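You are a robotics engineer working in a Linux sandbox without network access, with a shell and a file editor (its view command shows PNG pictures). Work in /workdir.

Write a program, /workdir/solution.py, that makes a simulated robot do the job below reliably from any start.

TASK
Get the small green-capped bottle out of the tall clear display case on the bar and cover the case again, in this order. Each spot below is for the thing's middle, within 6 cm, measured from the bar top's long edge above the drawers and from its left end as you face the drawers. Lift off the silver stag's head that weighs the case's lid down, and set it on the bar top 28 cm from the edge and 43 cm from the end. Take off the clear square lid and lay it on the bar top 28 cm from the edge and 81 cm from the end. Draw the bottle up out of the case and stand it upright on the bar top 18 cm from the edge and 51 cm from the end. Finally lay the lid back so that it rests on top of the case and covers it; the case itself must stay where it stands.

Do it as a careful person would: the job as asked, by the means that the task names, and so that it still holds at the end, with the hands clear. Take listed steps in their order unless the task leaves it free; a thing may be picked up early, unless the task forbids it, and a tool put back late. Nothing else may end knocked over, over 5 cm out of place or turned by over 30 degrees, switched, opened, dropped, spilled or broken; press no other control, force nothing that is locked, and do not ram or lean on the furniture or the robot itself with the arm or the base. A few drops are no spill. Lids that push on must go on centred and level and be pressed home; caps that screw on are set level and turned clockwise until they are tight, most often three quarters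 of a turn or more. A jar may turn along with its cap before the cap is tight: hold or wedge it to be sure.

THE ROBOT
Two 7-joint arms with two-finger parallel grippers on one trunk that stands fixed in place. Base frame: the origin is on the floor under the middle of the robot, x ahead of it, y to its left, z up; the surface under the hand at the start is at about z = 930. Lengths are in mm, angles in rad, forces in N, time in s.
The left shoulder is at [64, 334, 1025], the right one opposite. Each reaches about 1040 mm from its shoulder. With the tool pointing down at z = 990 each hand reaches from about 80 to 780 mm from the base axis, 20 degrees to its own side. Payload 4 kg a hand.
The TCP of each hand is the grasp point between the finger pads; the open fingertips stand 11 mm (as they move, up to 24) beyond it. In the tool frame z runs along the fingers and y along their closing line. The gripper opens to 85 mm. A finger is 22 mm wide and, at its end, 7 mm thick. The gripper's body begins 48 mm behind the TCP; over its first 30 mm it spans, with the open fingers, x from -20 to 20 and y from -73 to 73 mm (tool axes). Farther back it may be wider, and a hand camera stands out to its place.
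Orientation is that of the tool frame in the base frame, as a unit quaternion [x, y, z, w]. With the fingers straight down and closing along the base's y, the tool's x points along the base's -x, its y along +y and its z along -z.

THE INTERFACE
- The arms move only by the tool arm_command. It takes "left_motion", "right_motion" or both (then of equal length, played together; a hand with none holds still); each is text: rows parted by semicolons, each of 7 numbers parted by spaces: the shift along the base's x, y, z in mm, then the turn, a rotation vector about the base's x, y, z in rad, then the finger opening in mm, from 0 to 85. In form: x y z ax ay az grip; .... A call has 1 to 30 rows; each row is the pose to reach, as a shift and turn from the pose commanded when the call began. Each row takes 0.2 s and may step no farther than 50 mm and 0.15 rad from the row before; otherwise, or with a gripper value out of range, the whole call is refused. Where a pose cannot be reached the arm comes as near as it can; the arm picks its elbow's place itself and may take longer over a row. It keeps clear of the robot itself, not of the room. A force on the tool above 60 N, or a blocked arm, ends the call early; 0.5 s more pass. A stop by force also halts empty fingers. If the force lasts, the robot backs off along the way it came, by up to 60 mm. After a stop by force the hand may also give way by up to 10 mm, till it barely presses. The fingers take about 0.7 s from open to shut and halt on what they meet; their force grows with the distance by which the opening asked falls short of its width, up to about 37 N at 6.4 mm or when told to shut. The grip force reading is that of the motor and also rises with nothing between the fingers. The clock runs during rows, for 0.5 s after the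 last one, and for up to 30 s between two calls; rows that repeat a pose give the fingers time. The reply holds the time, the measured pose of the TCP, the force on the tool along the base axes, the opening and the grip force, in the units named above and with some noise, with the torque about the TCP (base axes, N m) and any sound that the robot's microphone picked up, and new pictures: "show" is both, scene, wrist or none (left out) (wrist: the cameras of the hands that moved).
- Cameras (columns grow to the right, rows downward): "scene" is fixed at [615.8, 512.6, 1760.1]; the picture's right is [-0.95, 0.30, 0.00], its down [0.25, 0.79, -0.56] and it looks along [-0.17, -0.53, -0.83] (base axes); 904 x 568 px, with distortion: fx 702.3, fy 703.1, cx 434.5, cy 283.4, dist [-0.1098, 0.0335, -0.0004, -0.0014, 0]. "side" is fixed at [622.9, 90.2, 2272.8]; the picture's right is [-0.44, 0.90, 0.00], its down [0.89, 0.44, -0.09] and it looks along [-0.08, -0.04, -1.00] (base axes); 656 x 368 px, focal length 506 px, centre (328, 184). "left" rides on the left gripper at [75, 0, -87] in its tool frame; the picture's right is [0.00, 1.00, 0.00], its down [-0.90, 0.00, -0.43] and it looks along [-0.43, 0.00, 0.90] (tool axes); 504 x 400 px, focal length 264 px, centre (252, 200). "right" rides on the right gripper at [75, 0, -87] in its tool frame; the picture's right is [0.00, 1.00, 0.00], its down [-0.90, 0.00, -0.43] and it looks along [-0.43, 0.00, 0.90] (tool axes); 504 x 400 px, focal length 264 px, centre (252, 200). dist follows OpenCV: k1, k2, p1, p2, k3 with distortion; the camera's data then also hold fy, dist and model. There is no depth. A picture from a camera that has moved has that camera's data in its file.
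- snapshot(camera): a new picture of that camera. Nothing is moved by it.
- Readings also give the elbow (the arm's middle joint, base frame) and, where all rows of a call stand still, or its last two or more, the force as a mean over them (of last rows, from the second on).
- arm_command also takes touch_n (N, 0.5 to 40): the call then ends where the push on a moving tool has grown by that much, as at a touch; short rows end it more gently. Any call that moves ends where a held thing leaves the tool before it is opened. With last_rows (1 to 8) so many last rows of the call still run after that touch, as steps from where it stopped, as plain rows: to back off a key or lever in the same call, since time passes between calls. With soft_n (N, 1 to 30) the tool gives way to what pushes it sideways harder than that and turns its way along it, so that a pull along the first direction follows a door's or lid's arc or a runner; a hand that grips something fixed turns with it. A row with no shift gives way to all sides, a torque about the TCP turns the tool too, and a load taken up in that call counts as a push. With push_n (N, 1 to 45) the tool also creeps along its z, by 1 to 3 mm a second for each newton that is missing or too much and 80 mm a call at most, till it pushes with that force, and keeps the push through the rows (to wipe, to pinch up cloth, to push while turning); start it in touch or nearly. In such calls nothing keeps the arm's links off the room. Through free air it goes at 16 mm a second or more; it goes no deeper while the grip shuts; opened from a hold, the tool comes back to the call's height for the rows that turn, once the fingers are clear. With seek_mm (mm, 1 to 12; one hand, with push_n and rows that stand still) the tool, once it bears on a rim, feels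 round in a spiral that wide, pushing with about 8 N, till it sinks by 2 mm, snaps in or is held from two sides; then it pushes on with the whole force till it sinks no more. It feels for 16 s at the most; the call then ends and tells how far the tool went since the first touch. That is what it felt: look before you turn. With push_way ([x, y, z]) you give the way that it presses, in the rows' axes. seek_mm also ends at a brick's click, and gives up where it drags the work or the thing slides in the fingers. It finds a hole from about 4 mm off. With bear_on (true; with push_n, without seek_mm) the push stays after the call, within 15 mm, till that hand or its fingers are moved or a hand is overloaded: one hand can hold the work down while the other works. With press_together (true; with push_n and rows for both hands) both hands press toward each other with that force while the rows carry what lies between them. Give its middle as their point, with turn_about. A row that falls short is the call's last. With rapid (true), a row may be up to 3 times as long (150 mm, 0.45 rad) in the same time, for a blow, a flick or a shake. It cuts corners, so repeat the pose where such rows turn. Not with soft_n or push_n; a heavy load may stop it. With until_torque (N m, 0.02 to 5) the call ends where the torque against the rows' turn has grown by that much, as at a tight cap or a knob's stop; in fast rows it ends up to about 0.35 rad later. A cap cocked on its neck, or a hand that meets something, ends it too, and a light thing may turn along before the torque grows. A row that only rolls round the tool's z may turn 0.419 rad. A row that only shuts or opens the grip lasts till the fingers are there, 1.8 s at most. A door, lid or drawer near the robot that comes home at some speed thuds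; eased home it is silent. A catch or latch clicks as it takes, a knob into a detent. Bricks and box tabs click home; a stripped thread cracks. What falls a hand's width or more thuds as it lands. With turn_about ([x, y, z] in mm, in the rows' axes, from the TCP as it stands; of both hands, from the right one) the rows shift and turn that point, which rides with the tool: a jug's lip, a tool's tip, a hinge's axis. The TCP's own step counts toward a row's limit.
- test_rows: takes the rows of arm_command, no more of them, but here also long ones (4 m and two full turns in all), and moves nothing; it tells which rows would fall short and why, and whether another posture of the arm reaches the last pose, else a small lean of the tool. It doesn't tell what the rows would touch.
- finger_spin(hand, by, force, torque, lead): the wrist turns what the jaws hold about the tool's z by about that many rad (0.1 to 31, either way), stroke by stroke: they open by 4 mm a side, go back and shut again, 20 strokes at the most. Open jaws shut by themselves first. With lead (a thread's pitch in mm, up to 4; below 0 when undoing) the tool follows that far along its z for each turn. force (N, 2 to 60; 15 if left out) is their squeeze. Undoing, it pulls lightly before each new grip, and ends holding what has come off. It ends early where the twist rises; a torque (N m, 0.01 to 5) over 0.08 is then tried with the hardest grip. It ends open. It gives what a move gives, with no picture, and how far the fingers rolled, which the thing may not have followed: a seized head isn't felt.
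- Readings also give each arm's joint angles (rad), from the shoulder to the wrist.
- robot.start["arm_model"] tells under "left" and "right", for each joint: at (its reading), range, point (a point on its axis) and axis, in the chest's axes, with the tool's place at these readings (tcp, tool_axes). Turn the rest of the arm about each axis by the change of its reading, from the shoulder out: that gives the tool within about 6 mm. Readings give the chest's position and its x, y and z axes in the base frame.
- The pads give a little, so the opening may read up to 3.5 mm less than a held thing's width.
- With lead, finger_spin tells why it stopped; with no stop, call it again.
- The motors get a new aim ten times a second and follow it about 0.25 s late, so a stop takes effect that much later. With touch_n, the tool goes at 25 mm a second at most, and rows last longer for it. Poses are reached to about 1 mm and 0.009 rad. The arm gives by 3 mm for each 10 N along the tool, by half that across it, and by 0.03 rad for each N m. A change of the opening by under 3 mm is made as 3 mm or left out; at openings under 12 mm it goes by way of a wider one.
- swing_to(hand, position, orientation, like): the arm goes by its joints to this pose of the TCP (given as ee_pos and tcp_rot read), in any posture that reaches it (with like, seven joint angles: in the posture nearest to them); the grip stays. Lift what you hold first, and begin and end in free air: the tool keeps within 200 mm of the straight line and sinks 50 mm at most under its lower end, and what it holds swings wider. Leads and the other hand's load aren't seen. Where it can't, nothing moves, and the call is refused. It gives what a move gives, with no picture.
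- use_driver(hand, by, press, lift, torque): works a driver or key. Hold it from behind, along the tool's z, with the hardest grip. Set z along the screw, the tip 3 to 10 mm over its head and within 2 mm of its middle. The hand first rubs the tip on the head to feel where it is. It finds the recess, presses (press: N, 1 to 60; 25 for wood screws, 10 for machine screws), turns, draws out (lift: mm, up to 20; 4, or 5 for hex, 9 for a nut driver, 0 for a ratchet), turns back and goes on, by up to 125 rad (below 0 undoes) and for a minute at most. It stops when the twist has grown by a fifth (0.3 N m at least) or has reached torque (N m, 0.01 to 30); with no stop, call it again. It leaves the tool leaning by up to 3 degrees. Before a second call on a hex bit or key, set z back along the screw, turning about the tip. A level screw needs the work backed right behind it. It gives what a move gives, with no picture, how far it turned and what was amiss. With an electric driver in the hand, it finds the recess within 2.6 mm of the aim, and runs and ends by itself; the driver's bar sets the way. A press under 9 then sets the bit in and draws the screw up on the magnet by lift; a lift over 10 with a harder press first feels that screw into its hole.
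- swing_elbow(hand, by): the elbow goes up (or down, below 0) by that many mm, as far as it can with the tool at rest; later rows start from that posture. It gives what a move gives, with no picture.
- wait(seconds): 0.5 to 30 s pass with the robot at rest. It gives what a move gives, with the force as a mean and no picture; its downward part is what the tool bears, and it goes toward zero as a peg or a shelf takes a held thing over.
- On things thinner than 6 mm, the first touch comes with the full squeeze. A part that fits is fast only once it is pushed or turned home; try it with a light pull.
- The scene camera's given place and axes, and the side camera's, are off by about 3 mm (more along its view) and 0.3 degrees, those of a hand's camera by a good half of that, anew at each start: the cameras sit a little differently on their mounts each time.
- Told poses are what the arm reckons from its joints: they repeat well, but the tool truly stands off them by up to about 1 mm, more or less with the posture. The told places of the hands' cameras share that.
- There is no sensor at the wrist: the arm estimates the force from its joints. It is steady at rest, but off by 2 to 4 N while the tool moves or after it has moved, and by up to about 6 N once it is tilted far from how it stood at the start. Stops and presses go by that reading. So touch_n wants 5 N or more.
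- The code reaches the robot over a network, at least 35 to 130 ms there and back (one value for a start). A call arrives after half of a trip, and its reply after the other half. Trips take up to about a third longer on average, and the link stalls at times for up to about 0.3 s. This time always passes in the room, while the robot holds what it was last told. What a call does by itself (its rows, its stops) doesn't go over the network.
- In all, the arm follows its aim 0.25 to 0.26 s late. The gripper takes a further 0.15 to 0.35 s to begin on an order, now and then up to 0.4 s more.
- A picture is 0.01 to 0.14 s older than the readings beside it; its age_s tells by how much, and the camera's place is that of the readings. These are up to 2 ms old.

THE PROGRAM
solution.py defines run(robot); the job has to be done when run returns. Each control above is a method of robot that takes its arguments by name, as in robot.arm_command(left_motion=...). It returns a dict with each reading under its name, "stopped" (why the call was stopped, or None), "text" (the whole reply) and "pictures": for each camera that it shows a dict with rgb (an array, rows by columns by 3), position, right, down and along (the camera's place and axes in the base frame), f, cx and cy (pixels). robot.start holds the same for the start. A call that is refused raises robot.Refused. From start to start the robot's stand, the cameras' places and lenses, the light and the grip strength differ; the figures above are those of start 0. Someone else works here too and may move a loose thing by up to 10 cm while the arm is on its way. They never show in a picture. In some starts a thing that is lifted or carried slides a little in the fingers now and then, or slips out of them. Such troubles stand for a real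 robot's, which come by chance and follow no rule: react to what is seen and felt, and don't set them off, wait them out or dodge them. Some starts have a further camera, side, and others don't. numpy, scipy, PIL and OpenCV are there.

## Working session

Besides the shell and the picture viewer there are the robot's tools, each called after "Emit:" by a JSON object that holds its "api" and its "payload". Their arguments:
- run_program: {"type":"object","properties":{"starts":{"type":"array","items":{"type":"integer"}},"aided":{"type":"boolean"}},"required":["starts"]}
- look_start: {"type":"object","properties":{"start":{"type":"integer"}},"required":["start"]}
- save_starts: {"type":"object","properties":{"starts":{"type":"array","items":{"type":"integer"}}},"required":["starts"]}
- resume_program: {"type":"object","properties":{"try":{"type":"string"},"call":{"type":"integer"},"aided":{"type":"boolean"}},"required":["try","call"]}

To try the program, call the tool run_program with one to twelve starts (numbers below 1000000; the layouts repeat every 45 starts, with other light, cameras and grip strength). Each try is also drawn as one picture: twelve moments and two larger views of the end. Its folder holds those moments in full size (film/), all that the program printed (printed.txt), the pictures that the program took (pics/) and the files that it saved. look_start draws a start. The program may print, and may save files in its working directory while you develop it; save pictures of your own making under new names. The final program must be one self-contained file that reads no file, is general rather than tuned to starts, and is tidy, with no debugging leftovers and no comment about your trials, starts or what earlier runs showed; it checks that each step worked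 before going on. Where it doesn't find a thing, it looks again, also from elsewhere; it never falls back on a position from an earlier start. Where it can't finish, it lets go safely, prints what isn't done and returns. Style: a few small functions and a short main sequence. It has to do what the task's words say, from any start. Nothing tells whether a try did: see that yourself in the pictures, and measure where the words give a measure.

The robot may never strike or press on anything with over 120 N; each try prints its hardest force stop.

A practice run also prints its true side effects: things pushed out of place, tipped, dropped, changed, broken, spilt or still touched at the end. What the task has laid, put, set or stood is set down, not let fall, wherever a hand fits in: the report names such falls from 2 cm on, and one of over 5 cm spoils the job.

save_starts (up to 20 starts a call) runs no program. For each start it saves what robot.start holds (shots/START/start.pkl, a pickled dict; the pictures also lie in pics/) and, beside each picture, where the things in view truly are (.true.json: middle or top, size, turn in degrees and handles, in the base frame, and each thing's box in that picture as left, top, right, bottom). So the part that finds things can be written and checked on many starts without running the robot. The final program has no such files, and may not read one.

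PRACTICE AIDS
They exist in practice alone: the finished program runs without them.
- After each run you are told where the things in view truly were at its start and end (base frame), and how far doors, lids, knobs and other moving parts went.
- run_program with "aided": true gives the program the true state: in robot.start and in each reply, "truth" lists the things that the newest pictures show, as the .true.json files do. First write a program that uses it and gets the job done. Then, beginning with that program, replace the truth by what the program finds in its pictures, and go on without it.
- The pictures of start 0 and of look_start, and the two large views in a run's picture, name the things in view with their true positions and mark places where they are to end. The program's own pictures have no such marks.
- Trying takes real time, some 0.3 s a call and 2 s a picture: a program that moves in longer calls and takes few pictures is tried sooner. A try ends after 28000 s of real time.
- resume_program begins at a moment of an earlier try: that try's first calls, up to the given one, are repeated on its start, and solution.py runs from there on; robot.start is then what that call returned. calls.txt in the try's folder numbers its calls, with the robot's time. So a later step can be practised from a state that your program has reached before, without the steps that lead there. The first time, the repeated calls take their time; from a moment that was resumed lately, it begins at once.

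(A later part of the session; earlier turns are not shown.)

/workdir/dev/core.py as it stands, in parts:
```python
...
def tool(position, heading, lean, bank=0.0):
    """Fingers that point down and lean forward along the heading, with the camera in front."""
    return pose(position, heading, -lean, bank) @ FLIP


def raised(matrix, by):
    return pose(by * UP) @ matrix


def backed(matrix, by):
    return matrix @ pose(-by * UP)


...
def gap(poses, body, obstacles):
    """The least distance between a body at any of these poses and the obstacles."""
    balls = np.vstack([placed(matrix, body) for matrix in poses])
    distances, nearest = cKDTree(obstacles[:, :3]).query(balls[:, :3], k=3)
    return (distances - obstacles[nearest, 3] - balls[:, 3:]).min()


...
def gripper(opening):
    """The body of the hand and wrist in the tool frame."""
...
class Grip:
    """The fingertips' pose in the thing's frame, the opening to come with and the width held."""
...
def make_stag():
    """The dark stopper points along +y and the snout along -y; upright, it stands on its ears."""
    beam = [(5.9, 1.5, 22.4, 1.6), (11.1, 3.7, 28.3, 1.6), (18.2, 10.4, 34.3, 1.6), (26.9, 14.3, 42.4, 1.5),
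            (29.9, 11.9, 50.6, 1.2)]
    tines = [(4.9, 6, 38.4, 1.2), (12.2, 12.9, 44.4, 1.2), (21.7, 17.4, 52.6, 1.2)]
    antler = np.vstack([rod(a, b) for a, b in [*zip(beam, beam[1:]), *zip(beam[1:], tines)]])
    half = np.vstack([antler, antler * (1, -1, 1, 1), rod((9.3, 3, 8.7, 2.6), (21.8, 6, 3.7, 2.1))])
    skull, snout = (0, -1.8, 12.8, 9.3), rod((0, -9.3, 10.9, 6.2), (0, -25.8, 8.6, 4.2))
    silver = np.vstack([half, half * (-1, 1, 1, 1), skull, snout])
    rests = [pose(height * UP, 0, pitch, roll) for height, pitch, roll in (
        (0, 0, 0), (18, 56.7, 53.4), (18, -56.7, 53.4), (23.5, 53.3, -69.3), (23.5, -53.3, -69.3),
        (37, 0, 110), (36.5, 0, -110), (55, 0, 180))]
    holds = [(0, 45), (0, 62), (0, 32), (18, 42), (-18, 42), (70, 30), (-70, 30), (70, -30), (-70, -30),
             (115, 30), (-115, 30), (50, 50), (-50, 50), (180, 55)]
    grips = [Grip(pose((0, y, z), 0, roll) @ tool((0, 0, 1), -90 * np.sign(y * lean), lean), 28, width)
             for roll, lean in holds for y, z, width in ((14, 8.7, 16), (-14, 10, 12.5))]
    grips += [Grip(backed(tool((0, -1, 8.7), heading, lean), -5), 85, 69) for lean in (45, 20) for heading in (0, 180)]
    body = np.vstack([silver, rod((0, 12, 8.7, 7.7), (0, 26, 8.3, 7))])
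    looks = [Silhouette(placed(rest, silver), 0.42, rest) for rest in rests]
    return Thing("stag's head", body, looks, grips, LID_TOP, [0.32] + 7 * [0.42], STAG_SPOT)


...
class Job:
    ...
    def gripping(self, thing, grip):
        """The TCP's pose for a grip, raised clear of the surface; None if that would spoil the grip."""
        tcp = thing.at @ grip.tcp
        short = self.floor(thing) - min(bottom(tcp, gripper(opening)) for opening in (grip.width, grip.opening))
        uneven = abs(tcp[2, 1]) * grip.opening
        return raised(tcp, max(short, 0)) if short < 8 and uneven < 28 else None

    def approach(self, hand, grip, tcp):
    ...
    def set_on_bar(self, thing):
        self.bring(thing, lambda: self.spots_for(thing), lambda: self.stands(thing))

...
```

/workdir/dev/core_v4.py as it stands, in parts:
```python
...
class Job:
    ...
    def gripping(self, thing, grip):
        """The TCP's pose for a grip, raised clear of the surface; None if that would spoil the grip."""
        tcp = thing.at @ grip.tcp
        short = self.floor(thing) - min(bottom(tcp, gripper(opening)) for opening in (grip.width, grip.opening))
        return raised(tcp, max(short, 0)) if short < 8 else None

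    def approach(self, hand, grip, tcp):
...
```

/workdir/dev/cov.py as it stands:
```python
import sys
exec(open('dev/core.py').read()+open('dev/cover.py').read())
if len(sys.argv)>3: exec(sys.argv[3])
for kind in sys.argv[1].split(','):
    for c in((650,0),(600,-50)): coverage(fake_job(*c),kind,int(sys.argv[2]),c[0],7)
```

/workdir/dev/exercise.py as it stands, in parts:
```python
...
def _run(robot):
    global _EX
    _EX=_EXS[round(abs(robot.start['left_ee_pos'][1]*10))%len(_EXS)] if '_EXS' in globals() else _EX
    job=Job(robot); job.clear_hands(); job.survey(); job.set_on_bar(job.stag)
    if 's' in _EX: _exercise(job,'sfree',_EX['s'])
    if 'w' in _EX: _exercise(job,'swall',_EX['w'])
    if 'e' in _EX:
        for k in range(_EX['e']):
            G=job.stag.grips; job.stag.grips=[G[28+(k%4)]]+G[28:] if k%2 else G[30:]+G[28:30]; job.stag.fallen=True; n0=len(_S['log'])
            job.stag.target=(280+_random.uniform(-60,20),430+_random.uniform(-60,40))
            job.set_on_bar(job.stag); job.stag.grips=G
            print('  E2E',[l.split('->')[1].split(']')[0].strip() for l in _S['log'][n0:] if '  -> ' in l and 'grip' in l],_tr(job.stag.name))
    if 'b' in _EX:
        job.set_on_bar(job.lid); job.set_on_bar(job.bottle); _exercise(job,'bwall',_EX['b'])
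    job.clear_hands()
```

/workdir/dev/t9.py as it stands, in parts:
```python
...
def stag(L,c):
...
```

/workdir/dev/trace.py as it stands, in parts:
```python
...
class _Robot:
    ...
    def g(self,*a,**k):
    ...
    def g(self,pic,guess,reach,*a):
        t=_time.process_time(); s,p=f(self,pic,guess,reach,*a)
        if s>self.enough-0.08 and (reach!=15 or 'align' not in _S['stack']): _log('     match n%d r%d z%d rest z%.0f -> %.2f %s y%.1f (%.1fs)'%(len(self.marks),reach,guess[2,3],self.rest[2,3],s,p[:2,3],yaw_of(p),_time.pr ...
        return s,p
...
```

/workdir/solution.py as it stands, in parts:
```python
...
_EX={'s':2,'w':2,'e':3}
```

Emit:
{"api": "run_program", "payload": {"starts": [42,44,45], "aided": true}}

```text
start 42: the program ran to its end; ended at 790 s after 457 calls; force stops 0; side effects: none; picture: runs/044_start42/film.png
truly, at the start (base frame, mm): stag head pourer middle [552.0, -1.0, 1099.0], turned 0.0 degrees; bar top top [647.0, 0.0, 930.0], turned -90.0 degrees; display case lid middle [550.0, 0.0, 1070.0], turned 0.0 degrees; clear display case middle [550.0, 0.0, 1000.0], turned 0.0 degrees
truly, at the end (base frame, mm): stag head pourer middle [527.0, 159.0, 956.0], turned 15.0 degrees; bar top top [647.0, 0.0, 930.0], turned -90.0 degrees; display case lid middle [550.0, 0.0, 1070.0], turned 0.0 degrees; clear display case middle [550.0, 0.0, 1000.0], turned 0.0 degrees; round hip flask middle [772.0, -443.0, 977.0], turned -102.0 degrees
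 g0 L0 rel [-56. 391.] y10
  found stag's head look 0 [492. 389. 956.] y9 t1
   used ['left grip 0'] end [547. 177. 956.] y7 t1 case [ 550.    0. 1000.] y0 t0
   setup g0: the arm fell short
SET g0 L1 rel [-49. 233.] y-113
  found stag's head look 0 [547. 178. 956.] y7 t1
   used ['left grip 0'] end [546. 177. 956.] y4 t1 case [ 550.    0. 1000.] y0 t0
   setup g0: it slipped out of the fingers
SET g0 L1 rel [-51.  91.] y142
  found stag's head look 1 [509. 120. 955.] y150 t70
   used ['left grip 0'] end [550. 182. 956.] y103 t1 case [ 550.    0. 1000.] y0 t0
SET g0 L0 rel [-31. 120.] y10
  found stag's head look 0 [515. 116. 956.] y9 t1
   used ['left grip 0'] end [546. 176. 956.] y7 t1 case [ 550.    0. 1000.] y0 t0
  found stag's head look 0 [546. 176. 956.] y7 t1
stag's head: it slipped out of the fingers
  found stag's head look 0 [549. 177. 956.] y-7 t1
stag's head: the fingers did not get hold of it
  found stag's head look 0 [555. 171. 956.] y-8 t1
  E2E ['left grip 0 [539.  177.4 950.3   6.3  20.    0.', 'left grip 0 [541.4 179.1 950.3  -6.7  20.    0.', 'left grip 1 [ 556.7  173.3  950.3 -187.7   20.     0.'] [551. 232. 956.] y-7 t1
  found stag's head look 0 [551. 232. 956.] y-7 t1
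stag's head: the fingers did not get hold of it
  found stag's head look 0 [556. 228. 956.] y0 t1
stag's head: it slipped out of the fingers
  found stag's head look 0 [558. 223. 956.] y4 t1
stag's head: it slipped out of the fingers
  found stag's head look 0 [546. 212. 956.] y4 t1
stag's head: the fingers did not get hold of it
  found stag's head look 0 [552. 210. 956.] y11 t1
  E2E ['left grip 1 [539.3 235.5 947.5  -7.7  45.    0.', 'left grip 3 [548.5 231.2 950.3  -0.7  20.    0.', 'left grip 3 [551.3 224.5 950.3   4.3  20.   -0.', 'left grip 1 [534.5 214.1 947.5   4.3  45.   -0.', 'left grip 3 [544.3 211.1 950.3  10.3  20.    0.'] [547. 216. 956.] y11 t1
  found stag's head look 0 [547. 216. 956.] y11 t1
stag's head: it slipped out of the fingers
  found stag's head look 0 [551. 211. 956.] y16 t1
stag's head: the fingers did not get hold of it
  found stag's head look 0 [558. 208. 956.] y16 t1
stag's head: it slipped out of the fingers
  found stag's head look 0 [546. 164. 956.] y14 t1
  E2E ['left grip 0 [539.7 217.5 950.3  10.3  20.    0.', 'left grip 0 [543.7 211.6 950.3  15.3  20.    0.', 'left grip 1 [ 559.   211.6  950.3 -164.7   20.     0.', 'left grip 1 [ 547.   167.8  950.3 -165.7   20.     0.'] [527. 159. 956.] y15 t1
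t=790 calls 457 tests 101 pics 66

start 44: the program ran to its end; ended at 663 s after 471 calls; force stops 0; side effects: none; picture: runs/044_start44/film.png
truly, at the start (base frame, mm): stag head pourer middle [652.0, -1.0, 1099.0], turned 0.0 degrees; bar top top [747.0, 0.0, 930.0], turned -90.0 degrees; display case lid middle [650.0, 0.0, 1070.0], turned 0.0 degrees; clear display case middle [650.0, 0.0, 1000.0], turned 0.0 degrees
truly, at the end (base frame, mm): stag head pourer middle [668.0, 200.0, 956.0], turned 72.0 degrees; bar top top [747.0, 0.0, 930.0], turned -90.0 degrees; display case lid middle [650.0, -3.0, 1070.0], turned -2.0 degrees; clear display case middle [651.0, -2.0, 1000.0], turned -2.0 degrees
truly, parts that move: top left bar cupboard drawer slides from 0 (shut) to 455 (open) mm: 0 at the start, 0 to 0 on the way, 0 at the end; second left bar cupboard drawer slides from 0 (shut) to 455 (open) mm: 0 at the start, 0 to 0 on the way, 0 at the end; atomiser button slides from 0 (shut) to 4 (open) mm: -0 at the start, -0 to -0 on the way, -0 at the end; right bar cupboard drawer slides from 0 (shut) to 455 (open) mm: 0 at the start, 0 to 0 on the way, 0 at the end
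stag's head: it slipped out of the fingers
  found stag's head look 0 [ 650.    2. 1099.] y-4 t1
stag's head: it slipped out of the fingers
  found stag's head look 0 [642. 207. 956.] y-39 t1
   setup g1: it slipped out of the fingers
SET g1 L4 rel [ 20. 178.] y45
  found stag's head look 0 [649. 179. 956.] y-35 t1
stag's head: the fingers did not get hold of it
  found stag's head look 0 [653. 169. 956.] y-25 t1
   used ['left grip 28', 'left grip 30'] end [650. 181. 956.] y-25 t1 case [ 650.    0. 1000.] y0 t0
   setup g28: it slipped out of the fingers
SET g28 L1 rel [-128.  265.] y-1
  found stag's head look 1 [578. 204. 955.] y13 t70
stag's head: it slipped out of the fingers
  found stag's head look 0 [654. 182. 956.] y61 t1
   used ['left grip 20', 'left grip 0', 'left grip 0'] end [652. 182. 956.] y60 t1 case [ 650.    0. 1000.] y0 t0
SET g0 L0 rel [10. 69.] y11
  found stag's head look 0 [663.  68. 956.] y14 t1
   used ['left grip 0'] end [651. 182. 956.] y14 t1 case [ 651.   -2. 1000.] y-2 t0
   setup g0: it slipped out of the fingers
SET g0 L0 rel [-71.  82.] y-1
  found stag's head look 0 [628. 131. 956.] y50 t1
   used ['left grip 0'] end [651. 182. 956.] y49 t1 case [ 651.   -2. 1000.] y-2 t0
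  found stag's head look 0 [651. 182. 956.] y49 t1
stag's head: it slipped out of the fingers
  found stag's head look 0 [667. 215. 956.] y58 t1
  E2E ['left grip 0 [648.3 179.2 950.3  48.5  20.    0.', 'left grip 0 [665.3 212.4 950.3  57.5  20.    0.'] [666. 215. 956.] y58 t1
  found stag's head look 0 [666. 215. 956.] y58 t1
stag's head: the fingers did not get hold of it
  found stag's head look 0 [678. 219. 956.] y71 t1
  E2E ['left grip 1 [661.7 208.5 947.5  58.5  45.    0.', 'left grip 3 [677.5 214.4 950.3  71.5  20.    0.'] [605. 202. 956.] y72 t1
  found stag's head look 0 [605. 202. 956.] y72 t1
  E2E ['left grip 0 [604.2 198.3 950.3  71.5  20.    0.'] [668. 200. 956.] y72 t1
t=663 calls 471 tests 158 pics 58

start 45: the program ran to its end; ended at 583 s after 376 calls; force stops 0; side effects: none; picture: runs/044_start45/film.png
truly, at the start (base frame, mm): stag head pourer middle [652.0, 49.0, 1099.0], turned 0.0 degrees; bar top top [748.0, 50.0, 930.0], turned -90.0 degrees; display case lid middle [650.0, 50.0, 1070.0], turned 0.0 degrees; clear display case middle [650.0, 50.0, 1000.0], turned 0.0 degrees
truly, at the end (base frame, mm): stag head pourer middle [652.0, 229.0, 956.0], turned 40.0 degrees; bar top top [748.0, 50.0, 930.0], turned -90.0 degrees; display case lid middle [648.0, 40.0, 1070.0], turned 2.0 degrees; clear display case middle [649.0, 39.0, 1000.0], turned 2.0 degrees; ice cube middle [931.0, 112.0, 1035.0], turned -52.0 degrees; mixing glass middle [931.0, 113.0, 1005.0], turned -90.0 degrees; ice cube middle [940.0, 93.0, 1019.0], turned -63.0 degrees; footed glass middle [968.0, 398.0, 988.0], turned -90.0 degrees
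truly, parts that move: top left bar cupboard drawer slides from 0 (shut) to 455 (open) mm: 0 at the start, 0 to 0 on the way, 0 at the end; second left bar cupboard drawer slides from 0 (shut) to 455 (open) mm: 0 at the start, 0 to 0 on the way, 0 at the end; atomiser button slides from 0 (shut) to 4 (open) mm: -0 at the start, -0 to -0 on the way, -0 at the end; right bar cupboard drawer slides from 0 (shut) to 455 (open) mm: 0 at the start, 0 to 0 on the way, 0 at the end
stag's head: it slipped out of the fingers
  found stag's head look 2 [567. 149. 955.] y-73 t70
SET g0 L2 rel [ 37. 250.] y-7
  found stag's head look 2 [673. 278. 955.] y-5 t70
   used ['left grip 0'] end [654. 228. 956.] y40 t1 case [ 649.   39. 1000.] y2 t0
SET g0 L0 rel [-34.  77.] y69
  found stag's head look 0 [619. 126. 956.] y71 t1
   used ['left grip 0'] end [653. 230. 956.] y73 t1 case [ 649.   39. 1000.] y2 t0
SET g0 L0 rel [-9. 71.] y-2
  found stag's head look 0 [641. 118. 956.] y-2 t1
stag's head: it slipped out of the fingers
  found stag's head look 0 [636. 132. 956.] y-4 t1
   used ['left grip 0', 'left grip 0'] end [653. 229. 956.] y-1 t1 case [ 649.   39. 1000.] y2 t0
SET g2 L1 rel [ 33. 105.] y80
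  found stag's head look 1 [707. 163. 955.] y82 t70
   used ['left grip 2'] end [652. 229. 956.] y40 t1 case [ 649.   39. 1000.] y2 t0
  found stag's head look 0 [652. 229. 956.] y40 t1
stag's head: no way to move it was found
  found stag's head look 0 [652. 229. 956.] y40 t1
stag's head: no way to move it was found
  found stag's head look 0 [652. 229. 956.] y40 t1
stag's head: no way to move it was found
  found stag's head look 0 [652. 229. 956.] y40 t1
stag's head: no way to move it was found
  found stag's head look 0 [652. 229. 956.] y40 t1
stag's head: no way to move it was found
  found stag's head look 0 [652. 229. 956.] y40 t1
stag's head: no way to move it was found
  found stag's head look 0 [652. 229. 956.] y40 t1
stag's head: no way to move it was found
  found stag's head look 0 [652. 229. 956.] y40 t1
stag's head: no way to move it was found
  found stag's head look 0 [652. 229. 956.] y40 t1
stag's head: no way to move it was found
  found stag's head look 0 [652. 229. 956.] y40 t1
stag's head: no way to move it was found
(thing, lambda: self.spots_for(thing), lambda: self.stands(thing))
    ~~~~~~~~~~^^^^^^^^^^^^^^^^^^^^^^^^^^^^^^^^^^^^^^^^^^^^^^^^^^^^^^^^^^^^^^^^^^
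  File "solution.py", line 748, in bring
    raise Unfinished(f'the {thing.name} could not be put in its place')
<run_path>.Unfinished: the stag's head could not be put in its place

t=582 calls 376 tests 134 pics 55
```

```bash
cd /workdir; for r in 044_start42 044_start44; do grep -A9 "pick stag" runs/$r/log.txt | awk '/pick stag/{if(o)print o; o=""; n=0} / w 8[45]/&&n==0{e=1} /pick stag/{e=0} e&&/ [lr] \[/{n++; if(n>=3){match($0,/\[[^]]*\]/); p=substr($0,RSTART,RLENGTH); split(p,a," "); match($0,/w [0-9.]+ gf [0-9.]+/); w=substr($0,RSTART,RLENGTH); match($0,/\| .*/); o=o" ; z"a[length(a)]" "w" "substr($0,RSTART+2,24)}} END{print o}' | cut -c1-290 | head -11; done
```

```text
 ; z] w 85.3 gf 0.2 [546. 176. 956.] y7 t1 ; z950.4] w 85.3 gf 0.0 [546. 176. 956.] y7 t1 ; z950.5] w 72.5 gf 0.2 [546. 176. 956.] y7 t1 ; z950.7] w 69.3 gf 36.5 [546. 178. 956.] y8 t1 ; z965.2] w 59.2 gf 0.2 [550. 177. 956.] y-6 t1
 ; z943.7] w 85.3 gf 0.1 [549. 177. 956.] y-7 t1 ; z950.4] w 85.3 gf 0.0 [549. 177. 956.] y-7 t1 ; z950.4] w 72.5 gf 0.1 [549. 177. 956.] y-7 t1 ; z960.5] w 52.1 gf 10.1 [554. 173. 957.] y-6 t0 ; z959.9] w 85.3 gf 0.0 [555. 171. 956.] y-8 t1
 ; z1052.7] w 85.3 gf 0.0 446.1    l [ 516.8  180.
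 ; z943.7] w 85.3 gf 0.2 [555. 171. 956.] y-8 t1 ; z949.2] w 85.3 gf 0.1 [555. 171. 956.] y-8 t1 ; z949.9] w 72.5 gf 0.0 [555. 171. 956.] y-8 t1 ; z950.2] w 69.3 gf 37.1 [555. 170. 956.] y-8 t1 ; z965.4] w 69.3 gf 36.8 [551. 232. 972.] y-7 t1 ; z950.2] w 69.3 gf 36.3 [551. 232. 956.] y-7 t
 ; z945.3] w 85.3 gf 0.2 [551. 232. 956.] y-7 t1 ; z950.5] w 85.3 gf 0.2 [551. 232. 956.] y-7 t1 ; z950.6] w 72.0 gf 0.1 [551. 232. 956.] y-7 t1 ; z951.1] w 59.2 gf 0.0 [556. 228. 956.] y0 t1 ; z950.2] w 85.3 gf 0.1 [556. 228. 956.] y0 t1
 ; z] w 85.3 gf 0.0 527.0    l [ 518.5  235.
 ; z943.7] w 85.3 gf 0.6 [556. 228. 956.] y0 t1 ; z] w 85.3 gf 0.0 [556. 228. 956.] y0 t1 ; z] w 72.5 gf 0.0 [556. 228. 956.] y0 t1 ; z950.4] w 69.3 gf 37.0 [556. 230. 956.] y0 t1 ; z965.7] w 59.2 gf 0.0 [558. 223. 956.] y4 t1
 ; z943.9] w 85.3 gf 0.2 [558. 223. 956.] y4 t1 ; z950.2] w 85.3 gf 0.1 [558. 223. 956.] y4 t1 ; z950.1] w 72.5 gf 0.1 [559. 223. 956.] y4 t1 ; z950.4] w 69.3 gf 37.1 [558. 225. 956.] y5 t1 ; z965.1] w 61.9 gf 2.3 [546. 212. 956.] y4 t1
 ; z945.1] w 85.3 gf 0.3 [546. 212. 956.] y4 t1 ; z950.1] w 85.3 gf 0.0 [546. 212. 956.] y4 t1 ; z] w 72.5 gf 0.1 [546. 212. 956.] y4 t1 ; z951.2] w 59.6 gf 0.6 [552. 210. 956.] y11 t1 ; z950.3] w 85.3 gf 0.0 [552. 210. 956.] y11 t1
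 ; z943.9] w 85.3 gf 0.4 [552. 210. 956.] y11 t1 ; z949.9] w 85.3 gf 0.1 [552. 210. 956.] y11 t1 ; z949.8] w 72.5 gf 0.1 [552. 210. 956.] y12 t1 ; z] w 69.3 gf 36.9 [551. 212. 956.] y12 t1 ; z965.3] w 69.3 gf 36.8 [547. 216. 972.] y11 t1 ; z] w 69.3 gf 37.3 [547. 216. 956.] y11 t1
 ; z943.8] w 85.3 gf 0.1 [547. 216. 956.] y11 t1 ; z950.6] w 85.3 gf 0.0 [547. 216. 956.] y11 t1 ; z950.1] w 72.5 gf 0.3 [547. 216. 956.] y11 t1 ; z950.4] w 69.3 gf 37.2 [547. 218. 956.] y12 t1 ; z965.6] w 59.2 gf 0.0 [551. 211. 956.] y16 t1
 ; z945.9] w 85.1 gf 0.2 [649. 179. 956.] y-35 t1 ; z] w 85.1 gf 0.1 [649. 179. 956.] y-35 t1 ; z] w 72.5 gf 0.0 [649. 179. 956.] y-35 t1 ; z952.6] w 59.1 gf 0.2 [653. 169. 956.] y-25 t1 ; z952.8] w 85.1 gf 0.1 [653. 169. 956.] y-25 t1
 ; z1053.4] w 85.1 gf 0.1 175.2    l [ 621.3  180.
 ; z944.6] w 85.1 gf 0.3 [653. 169. 956.] y-25 t1 ; z950.3] w 85.1 gf 0.0 [653. 169. 956.] y-25 t1 ; z950.4] w 72.5 gf 0.1 [653. 169. 956.] y-25 t1 ; z950.6] w 69.2 gf 29.5 [653. 169. 956.] y-25 t1 ; z965.5] w 69.2 gf 29.3 [650. 181. 972.] y-25 t1 ; z950.2] w 69.2 gf 28.9 [650. 181. 956.] 
 ; z945.9] w 85.1 gf 0.6 [650. 181. 956.] y-25 t1 ; z950.8] w 85.1 gf 0.0 [650. 181. 956.] y-25 t1 ; z950.9] w 72.5 gf 0.1 [650. 180. 956.] y-26 t1 ; z] w 69.2 gf 29.5 [649. 179. 956.] y-26 t1 ; z978.3] w 59.1 gf 0.1 [578. 204. 955.] y13 t70
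 ; z944.3] w 85.1 gf 0.2 [651. 182. 956.] y49 t1 ; z950.3] w 85.1 gf 0.1 [651. 182. 956.] y49 t1 ; z950.2] w 72.5 gf 0.1 [651. 182. 956.] y49 t1 ; z950.5] w 69.2 gf 29.3 [651. 182. 956.] y49 t1 ; z965.5] w 59.1 gf 0.1 [667. 216. 957.] y58 t2
 ; z944.2] w 85.1 gf 0.1 [667. 215. 956.] y58 t1 ; z950.4] w 85.1 gf 0.1 [667. 215. 956.] y58 t1 ; z950.5] w 72.5 gf 0.1 [667. 215. 956.] y58 t1 ; z950.8] w 69.2 gf 29.3 [667. 216. 956.] y58 t1 ; z965.6] w 69.2 gf 29.2 [667. 216. 971.] y58 t1 ; z950.8] w 69.2 gf 29.0 [666. 216. 956.] y58 t
 ; z945.5] w 85.1 gf 0.2 [666. 215. 956.] y58 t1 ; z950.5] w 85.1 gf 0.1 [666. 215. 956.] y58 t1 ; z950.6] w 72.5 gf 0.0 [666. 215. 956.] y58 t1 ; z951.7] w 59.1 gf 0.3 [678. 219. 956.] y71 t1 ; z950.5] w 85.1 gf 0.0 [678. 219. 956.] y71 t1
 ; z1169.1] w 85.1 gf 0.0 584.0    l [ 651.    70. ; z1052.6] w 85.1 gf 0.0 590.3    l [ 635.1  216.
 ; z944.3] w 85.1 gf 0.3 [678. 219. 956.] y71 t1 ; z951.1] w 85.1 gf 0.0 [678. 219. 956.] y71 t1 ; z950.9] w 72.5 gf 0.1 [678. 219. 956.] y71 t1 ; z951.2] w 69.2 gf 28.8 [678. 219. 956.] y72 t1 ; z966.1] w 69.2 gf 29.3 [605. 203. 971.] y72 t1 ; z951.1] w 69.2 gf 29.4 [605. 203. 956.] y72 t
 ; z944.4] w 85.1 gf 0.1 [605. 202. 956.] y72 t1 ; z950.6] w 85.1 gf 0.1 [605. 202. 956.] y72 t1 ; z950.5] w 72.5 gf 0.1 [605. 202. 956.] y72 t1 ; z950.8] w 69.2 gf 29.2 [604. 203. 956.] y72 t1 ; z965.7] w 69.2 gf 29.2 [668. 201. 971.] y72 t1 ; z] w 69.2 gf 29.0 [668. 200. 956.] y72 t1
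```

```bash
cd /workdir; cat > /tmp/ov.py <<'EOF'
_ms=make_stag
def make_stag():
    s=_ms(); s.grips=s.grips[:28]
    s.grips+=[Grip(tool((0,y,z+1),turn-90*np.sign(y),lean),OP,w) for turn,lean in Y for y,z,w in ((YS,8.7,15),(YN,10,12))]
    return s
if 'swall' in sys.argv[1]:
  s=make_stag()
  print([round(gap([backed(g.tcp,d) for d in range(0,50,4)],gripper(g.opening),s.body),1) for g in s.grips[28:]])
EOF
export OMP_NUM_THREADS=1
(timeout 280 python dev/cov.py swall 60 "Y=[(25,40),(-25,40),(42,40),(-42,40)];OP=48;YS=21;YN=-18;exec(open('/tmp/ov.py').read())" > /tmp/a.txt 2>&1 & timeout 280 python dev/cov.py swall 60 "Y=[(30,42),(-30,42)];OP=42;YS=20;YN=-17;exec(open('/tmp/ov.py').read())" > /tmp/b.txt 2>&1; wait); cat /tmp/a.txt /tmp/b.txt;  timeout 200 python dev/cov.py swall 60 "Y=[];exec(open('/tmp/ov.py').read())"
```

```text
[np.float64(3.5), np.float64(0.8), np.float64(3.5), np.float64(0.8), np.float64(-1.0), np.float64(-0.8), np.float64(-1.0), np.float64(-0.8)]
swall 57/60 moves [49  5  2  1] 35s grips {0: 31, 1: 14, 2: 3, 4: 1, 8: 1, 9: 1, 10: 1, 11: 1, 18: 1, 20: 6, 21: 3, 28: 3, 33: 3} 
   bad (91,62 y-49 L0) (101,50 y-72 L0) (74,104 y70 L1)
swall 60/60 moves [53  5  2] 25s grips {0: 26, 1: 18, 2: 3, 3: 3, 5: 1, 6: 1, 7: 4, 12: 1, 17: 1, 20: 5, 23: 1, 25: 1, 28: 1, 30: 2, 33: 1} 
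   bad 
[np.float64(2.1), np.float64(-0.7), np.float64(2.1), np.float64(-0.7)]
swall 55/60 moves [47  5  2  1] 34s grips {0: 31, 1: 15, 2: 3, 4: 1, 8: 1, 9: 1, 10: 1, 11: 1, 18: 1, 20: 6, 21: 3, 28: 3} 
   bad (36,97 y132 L0) (62,71 y137 L0) (91,62 y-49 L0) (101,50 y-72 L0) (74,104 y70 L1)
swall 60/60 moves [53  5  2] 24s grips {0: 26, 1: 18, 2: 3, 3: 3, 5: 1, 7: 4, 12: 1, 17: 1, 20: 5, 23: 1, 25: 1, 28: 1, 29: 1, 30: 3} 
   bad 
[]
swall 54/60 moves [46  5  2  1] 33s grips {0: 31, 1: 15, 2: 3, 4: 1, 8: 3, 9: 1, 10: 1, 11: 1, 18: 1, 20: 6, 21: 3} 
   bad (36,97 y132 L0) (62,71 y137 L0) (21,66 y-32 L0) (91,62 y-49 L0) (101,50 y-72 L0) (74,104 y70 L1)
swall 57/60 moves [50  5  2] 23s grips {0: 26, 1: 18, 2: 3, 3: 3, 5: 1, 6: 2, 7: 4, 12: 1, 17: 1, 20: 5, 23: 1, 25: 1} 
   bad (23,83 y124 L0) (20,99 y115 L0) (47,112 y-46 L0)
```

```bash
cd /workdir; python - <<'EOF'
p='dev/core.py'
s=open(p).read()
def rep(x,y,n=1):
    global s
    assert s.count(x)==n,(x,s.count(x))
    s=s.replace(x,y)
rep("""    grips += [Grip(backed(tool((0, -1, 8.7), heading, lean), -5), 85, 69) for lean in (45, 20) for heading in (0, 180)]
""","""    grips += [Grip(tool((0, y, z), askew - 90 * np.sign(y), 40), 48, width)    # these turn it into line as they shut
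              for askew in (25, -25, 42, -42) for y, z, width in ((21, 9.7, 15), (-18, 11, 12))]
""")
rep("""        uneven = abs(tcp[2, 1]) * grip.opening
        return raised(tcp, max(short, 0)) if short < 8 and uneven < 28 else None
""","""        return raised(tcp, max(short, 0)) if short < 8 else None
""")
open(p,'w').write(s)
s=open('dev/exercise.py').read()
s=s.replace("job.stag.grips=[G[28+(k%4)]]+G[28:] if k%2 else G[30:]+G[28:30];","job.stag.grips=[G[28+(k*3+_EX['e'])%8]];")
s=s.replace("            job.set_on_bar(job.stag); job.stag.grips=G\n","""            _p=Job.plan
            def once(self,th,sp):
                try: return _p(self,th,sp)
                except Mishap: th.grips=G[28:]; return _p(self,th,sp)
            Job.plan=once
            try: job.set_on_bar(job.stag)
            except Unfinished as u: print(u)
            Job.plan=_p; job.stag.grips=G
""")
s=s.replace("print('  E2E',","print('  E2E',(k*3+_EX['e'])%8,")
open('dev/exercise.py','w').write(s)
EOF
cat dev/core.py dev/trace.py dev/cover.py dev/exercise.py > solution.py; echo "_EX={'e':8}" >> solution.py
```

```text
(no output)
```

Emit:
{"api": "run_program", "payload": {"starts": [200,202], "aided": true}}

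```text
start 200: the program ran to its end; ended at 557 s after 320 calls; force stops 0; side effects: none; picture: runs/045_start200/film.png
truly, at the start (base frame, mm): stag head pourer middle [652.0, 49.0, 1099.0], turned 0.0 degrees; bar top top [748.0, 50.0, 930.0], turned -90.0 degrees; display case lid middle [650.0, 50.0, 1070.0], turned 0.0 degrees; clear display case middle [650.0, 50.0, 1000.0], turned 0.0 degrees
truly, at the end (base frame, mm): stag head pourer middle [594.0, 213.0, 956.0], turned -8.0 degrees; bar top top [748.0, 50.0, 930.0], turned -90.0 degrees; display case lid middle [650.0, 50.0, 1070.0], turned 0.0 degrees; clear display case middle [650.0, 50.0, 1000.0], turned 0.0 degrees
truly, parts that move: top left bar cupboard drawer slides from 0 (shut) to 455 (open) mm: 0 at the start, 0 to 0 on the way, 0 at the end; second left bar cupboard drawer slides from 0 (shut) to 455 (open) mm: 0 at the start, 0 to 0 on the way, 0 at the end
  found stag's head look 0 [653. 230. 956.] y-1 t1
  E2E 0 ['left grip 0 [646.5 267.9 959.3 -65.8  40.    0.'] [673. 289. 956.] y22 t1
  found stag's head look 0 [673. 289. 956.] y22 t1
  E2E 3 ['left grip 0 [679.4 256.7 960.6  87.2  40.   -0.'] [599. 218. 956.] y-42 t1
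  found stag's head look 0 [599. 218. 956.] y-42 t1
  E2E 6 ['left grip 0 [ 618.7  250.1  959.3 -106.8   40.     0.'] [608. 186. 956.] y-20 t1
  found stag's head look 0 [608. 186. 956.] y-20 t1
  E2E 1 ['left grip 0 [615.1 223.4 959.3 -84.8  40.    0.'] [679. 213. 956.] y3 t1
  found stag's head look 0 [679. 213. 956.] y3 t1
stag's head: the fingers did not get hold of it
  found stag's head look 0 [688. 198. 956.] y8 t1
stag's head: the fingers did not get hold of it
  found stag's head look 0 [699. 184. 956.] y11 t1
stag's head: the fingers did not get hold of it
  found stag's head look 0 [712. 172. 956.] y19 t1
stag's head: the fingers did not get hold of it
  found stag's head look 0 [725. 161. 956.] y27 t1
  E2E 4 ['left grip 0 [666.8 247.4 959.3 -44.8  40.   -0.', 'left grip 0 [672.8 230.6 959.3 -39.8  40.    0.', 'left grip 0 [681.9 216.2 959.3 -36.8  40.   -0.', 'left grip 0 [690.8 200.7 959.3 -28.8  40.   -0.', 'left grip 0 [700.6 187.  959.3 -20.8  40.    0.'] [675. 252. 956.] y60 t1
  found stag's head look 0 [675. 252. 956.] y60 t1
  E2E 7 ['left grip 2 [646.9 276.7 959.3 -54.8  40.   -0.'] [612. 251. 956.] y37 t1
  found stag's head look 0 [612. 251. 956.] y37 t1
  E2E 2 ['left grip 0 [596.4 285.7 959.3 -77.8  40.    0.'] [599. 274. 956.] y14 t1
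  found stag's head look 0 [599. 274. 956.] y14 t1
  E2E 5 ['left grip 2 [ 597.8  311.9  959.3 -100.8   40.     0.'] [594. 213. 956.] y-8 t1
t=557 calls 320 tests 67 pics 51

start 202: the program ran to its end; ended at 979 s after 557 calls; force stops 0; side effects: none; picture: runs/045_start202/film.png
truly, at the start (base frame, mm): stag head pourer middle [602.0, -51.0, 1099.0], turned 0.0 degrees; bar top top [697.0, -50.0, 930.0], turned -90.0 degrees; display case lid middle [600.0, -50.0, 1070.0], turned 0.0 degrees; clear display case middle [600.0, -50.0, 1000.0], turned 0.0 degrees
truly, at the end (base frame, mm): stag head pourer middle [561.0, 121.0, 956.0], turned 77.0 degrees; bar top top [697.0, -50.0, 930.0], turned -90.0 degrees; display case lid middle [600.0, -50.0, 1070.0], turned 0.0 degrees; clear display case middle [600.0, -50.0, 1000.0], turned 0.0 degrees
truly, parts that move: right bar cupboard drawer slides from 0 (shut) to 455 (open) mm: 0 at the start, 0 to 0 on the way, 0 at the end; top left bar cupboard drawer slides from 0 (shut) to 455 (open) mm: 0 at the start, 0 to 0 on the way, 0 at the end; second left bar cupboard drawer slides from 0 (shut) to 455 (open) mm: 0 at the start, 0 to 0 on the way, 0 at the end
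 148.8 959.3 -96.1  40.    0.', 'left grip 0 [ 625.   133.6  959.3 -102.1   40.     0.', 'left grip 0 [ 630.5  117.3  959.3 -107.1   40.     0.', 'left grip 0 [ 633.6  100.4  959.3 -111.1   40.     0.', 'left grip 0 [ 636.3   82.3  959.3 -119.1   40.     0.', 'left grip 0 [618.5  65.6 959.3 -58.1  40.    0.'] [598. 148. 956.] y31 t1
  found stag's head look 0 [598. 148. 956.] y31 t1
  E2E 1 ['left grip 0 [573.6 178.  959.3 -35.1  40.    0.'] [576. 179. 956.] y53 t1
  found stag's head look 0 [576. 179. 956.] y53 t1
stag's head: the fingers did not get hold of it
  found stag's head look 0 [594. 180. 956.] y62 t1
stag's head: the fingers did not get hold of it
  found stag's head look 0 [610. 184. 956.] y75 t1
stag's head: the fingers did not get hold of it
  found stag's head look 0 [627. 196. 956.] y91 t1
stag's head: the fingers did not get hold of it
  found stag's head look 0 [639. 209. 956.] y108 t1
stag's head: the fingers did not get hold of it
  found stag's head look 0 [650. 225. 956.] y118 t1
stag's head: the fingers did not get hold of it
  found stag's head look 0 [659. 241. 956.] y125 t1
stag's head: the fingers did not get hold of it
  found stag's head look 0 [660. 244. 956.] y126 t1
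stag's head: the fingers did not get hold of it
  found stag's head look 0 [666. 262. 956.] y134 t1
stag's head: the fingers did not get hold of it
  found stag's head look 0 [673. 276. 956.] y132 t1
stag's head: the fingers did not get hold of it
the stag's head could not be put in its place
  E2E 4 ['left grip 0 [541.8 192.2 959.3   4.9  40.   -0.', 'left grip 0 [558.8 187.8 959.3  13.9  40.   -0.', 'left grip 0 [574.5 184.1 959.3  25.9  40.    0.', 'left grip 0 [593.6 184.1 959.3  43.9  40.   -0.', 'left grip 0 [609.4 190.  959.3  58.9  40.    0.', 'left grip 0 [625.3 200.2 959.3  69.9  40.    0.', 'left grip 0 [637.7 212.9 959.3  76.9  40.   -0.', 'left grip 0 [638.9 216.  959.3  77.9  40.    0.', 'left grip 0 [648.7 231.5 959.3  86.9  40.    0.', 'left grip 0 [654.6 246.4 959.3  83.9  40.   -0.'] [676. 295. 956.] y144 t1
  found stag's head look 0 [676. 295. 956.] y144 t1
  E2E 7 ['left grip 2 [648.  270.4 959.3  28.9  40.    0.'] [616. 179. 956.] y122 t1
  found stag's head look 0 [616. 179. 956.] y122 t1
  E2E 2 ['left grip 0 [580.9 165.8 959.3   6.9  40.   -0.'] [605. 115. 956.] y100 t1
  found stag's head look 0 [605. 115. 956.] y100 t1
  E2E 5 ['left grip 2 [566.8 116.2 959.3 -15.1  40.   -0.'] [561. 121. 956.] y77 t1
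t=978 calls 557 tests 117 pics 86
```

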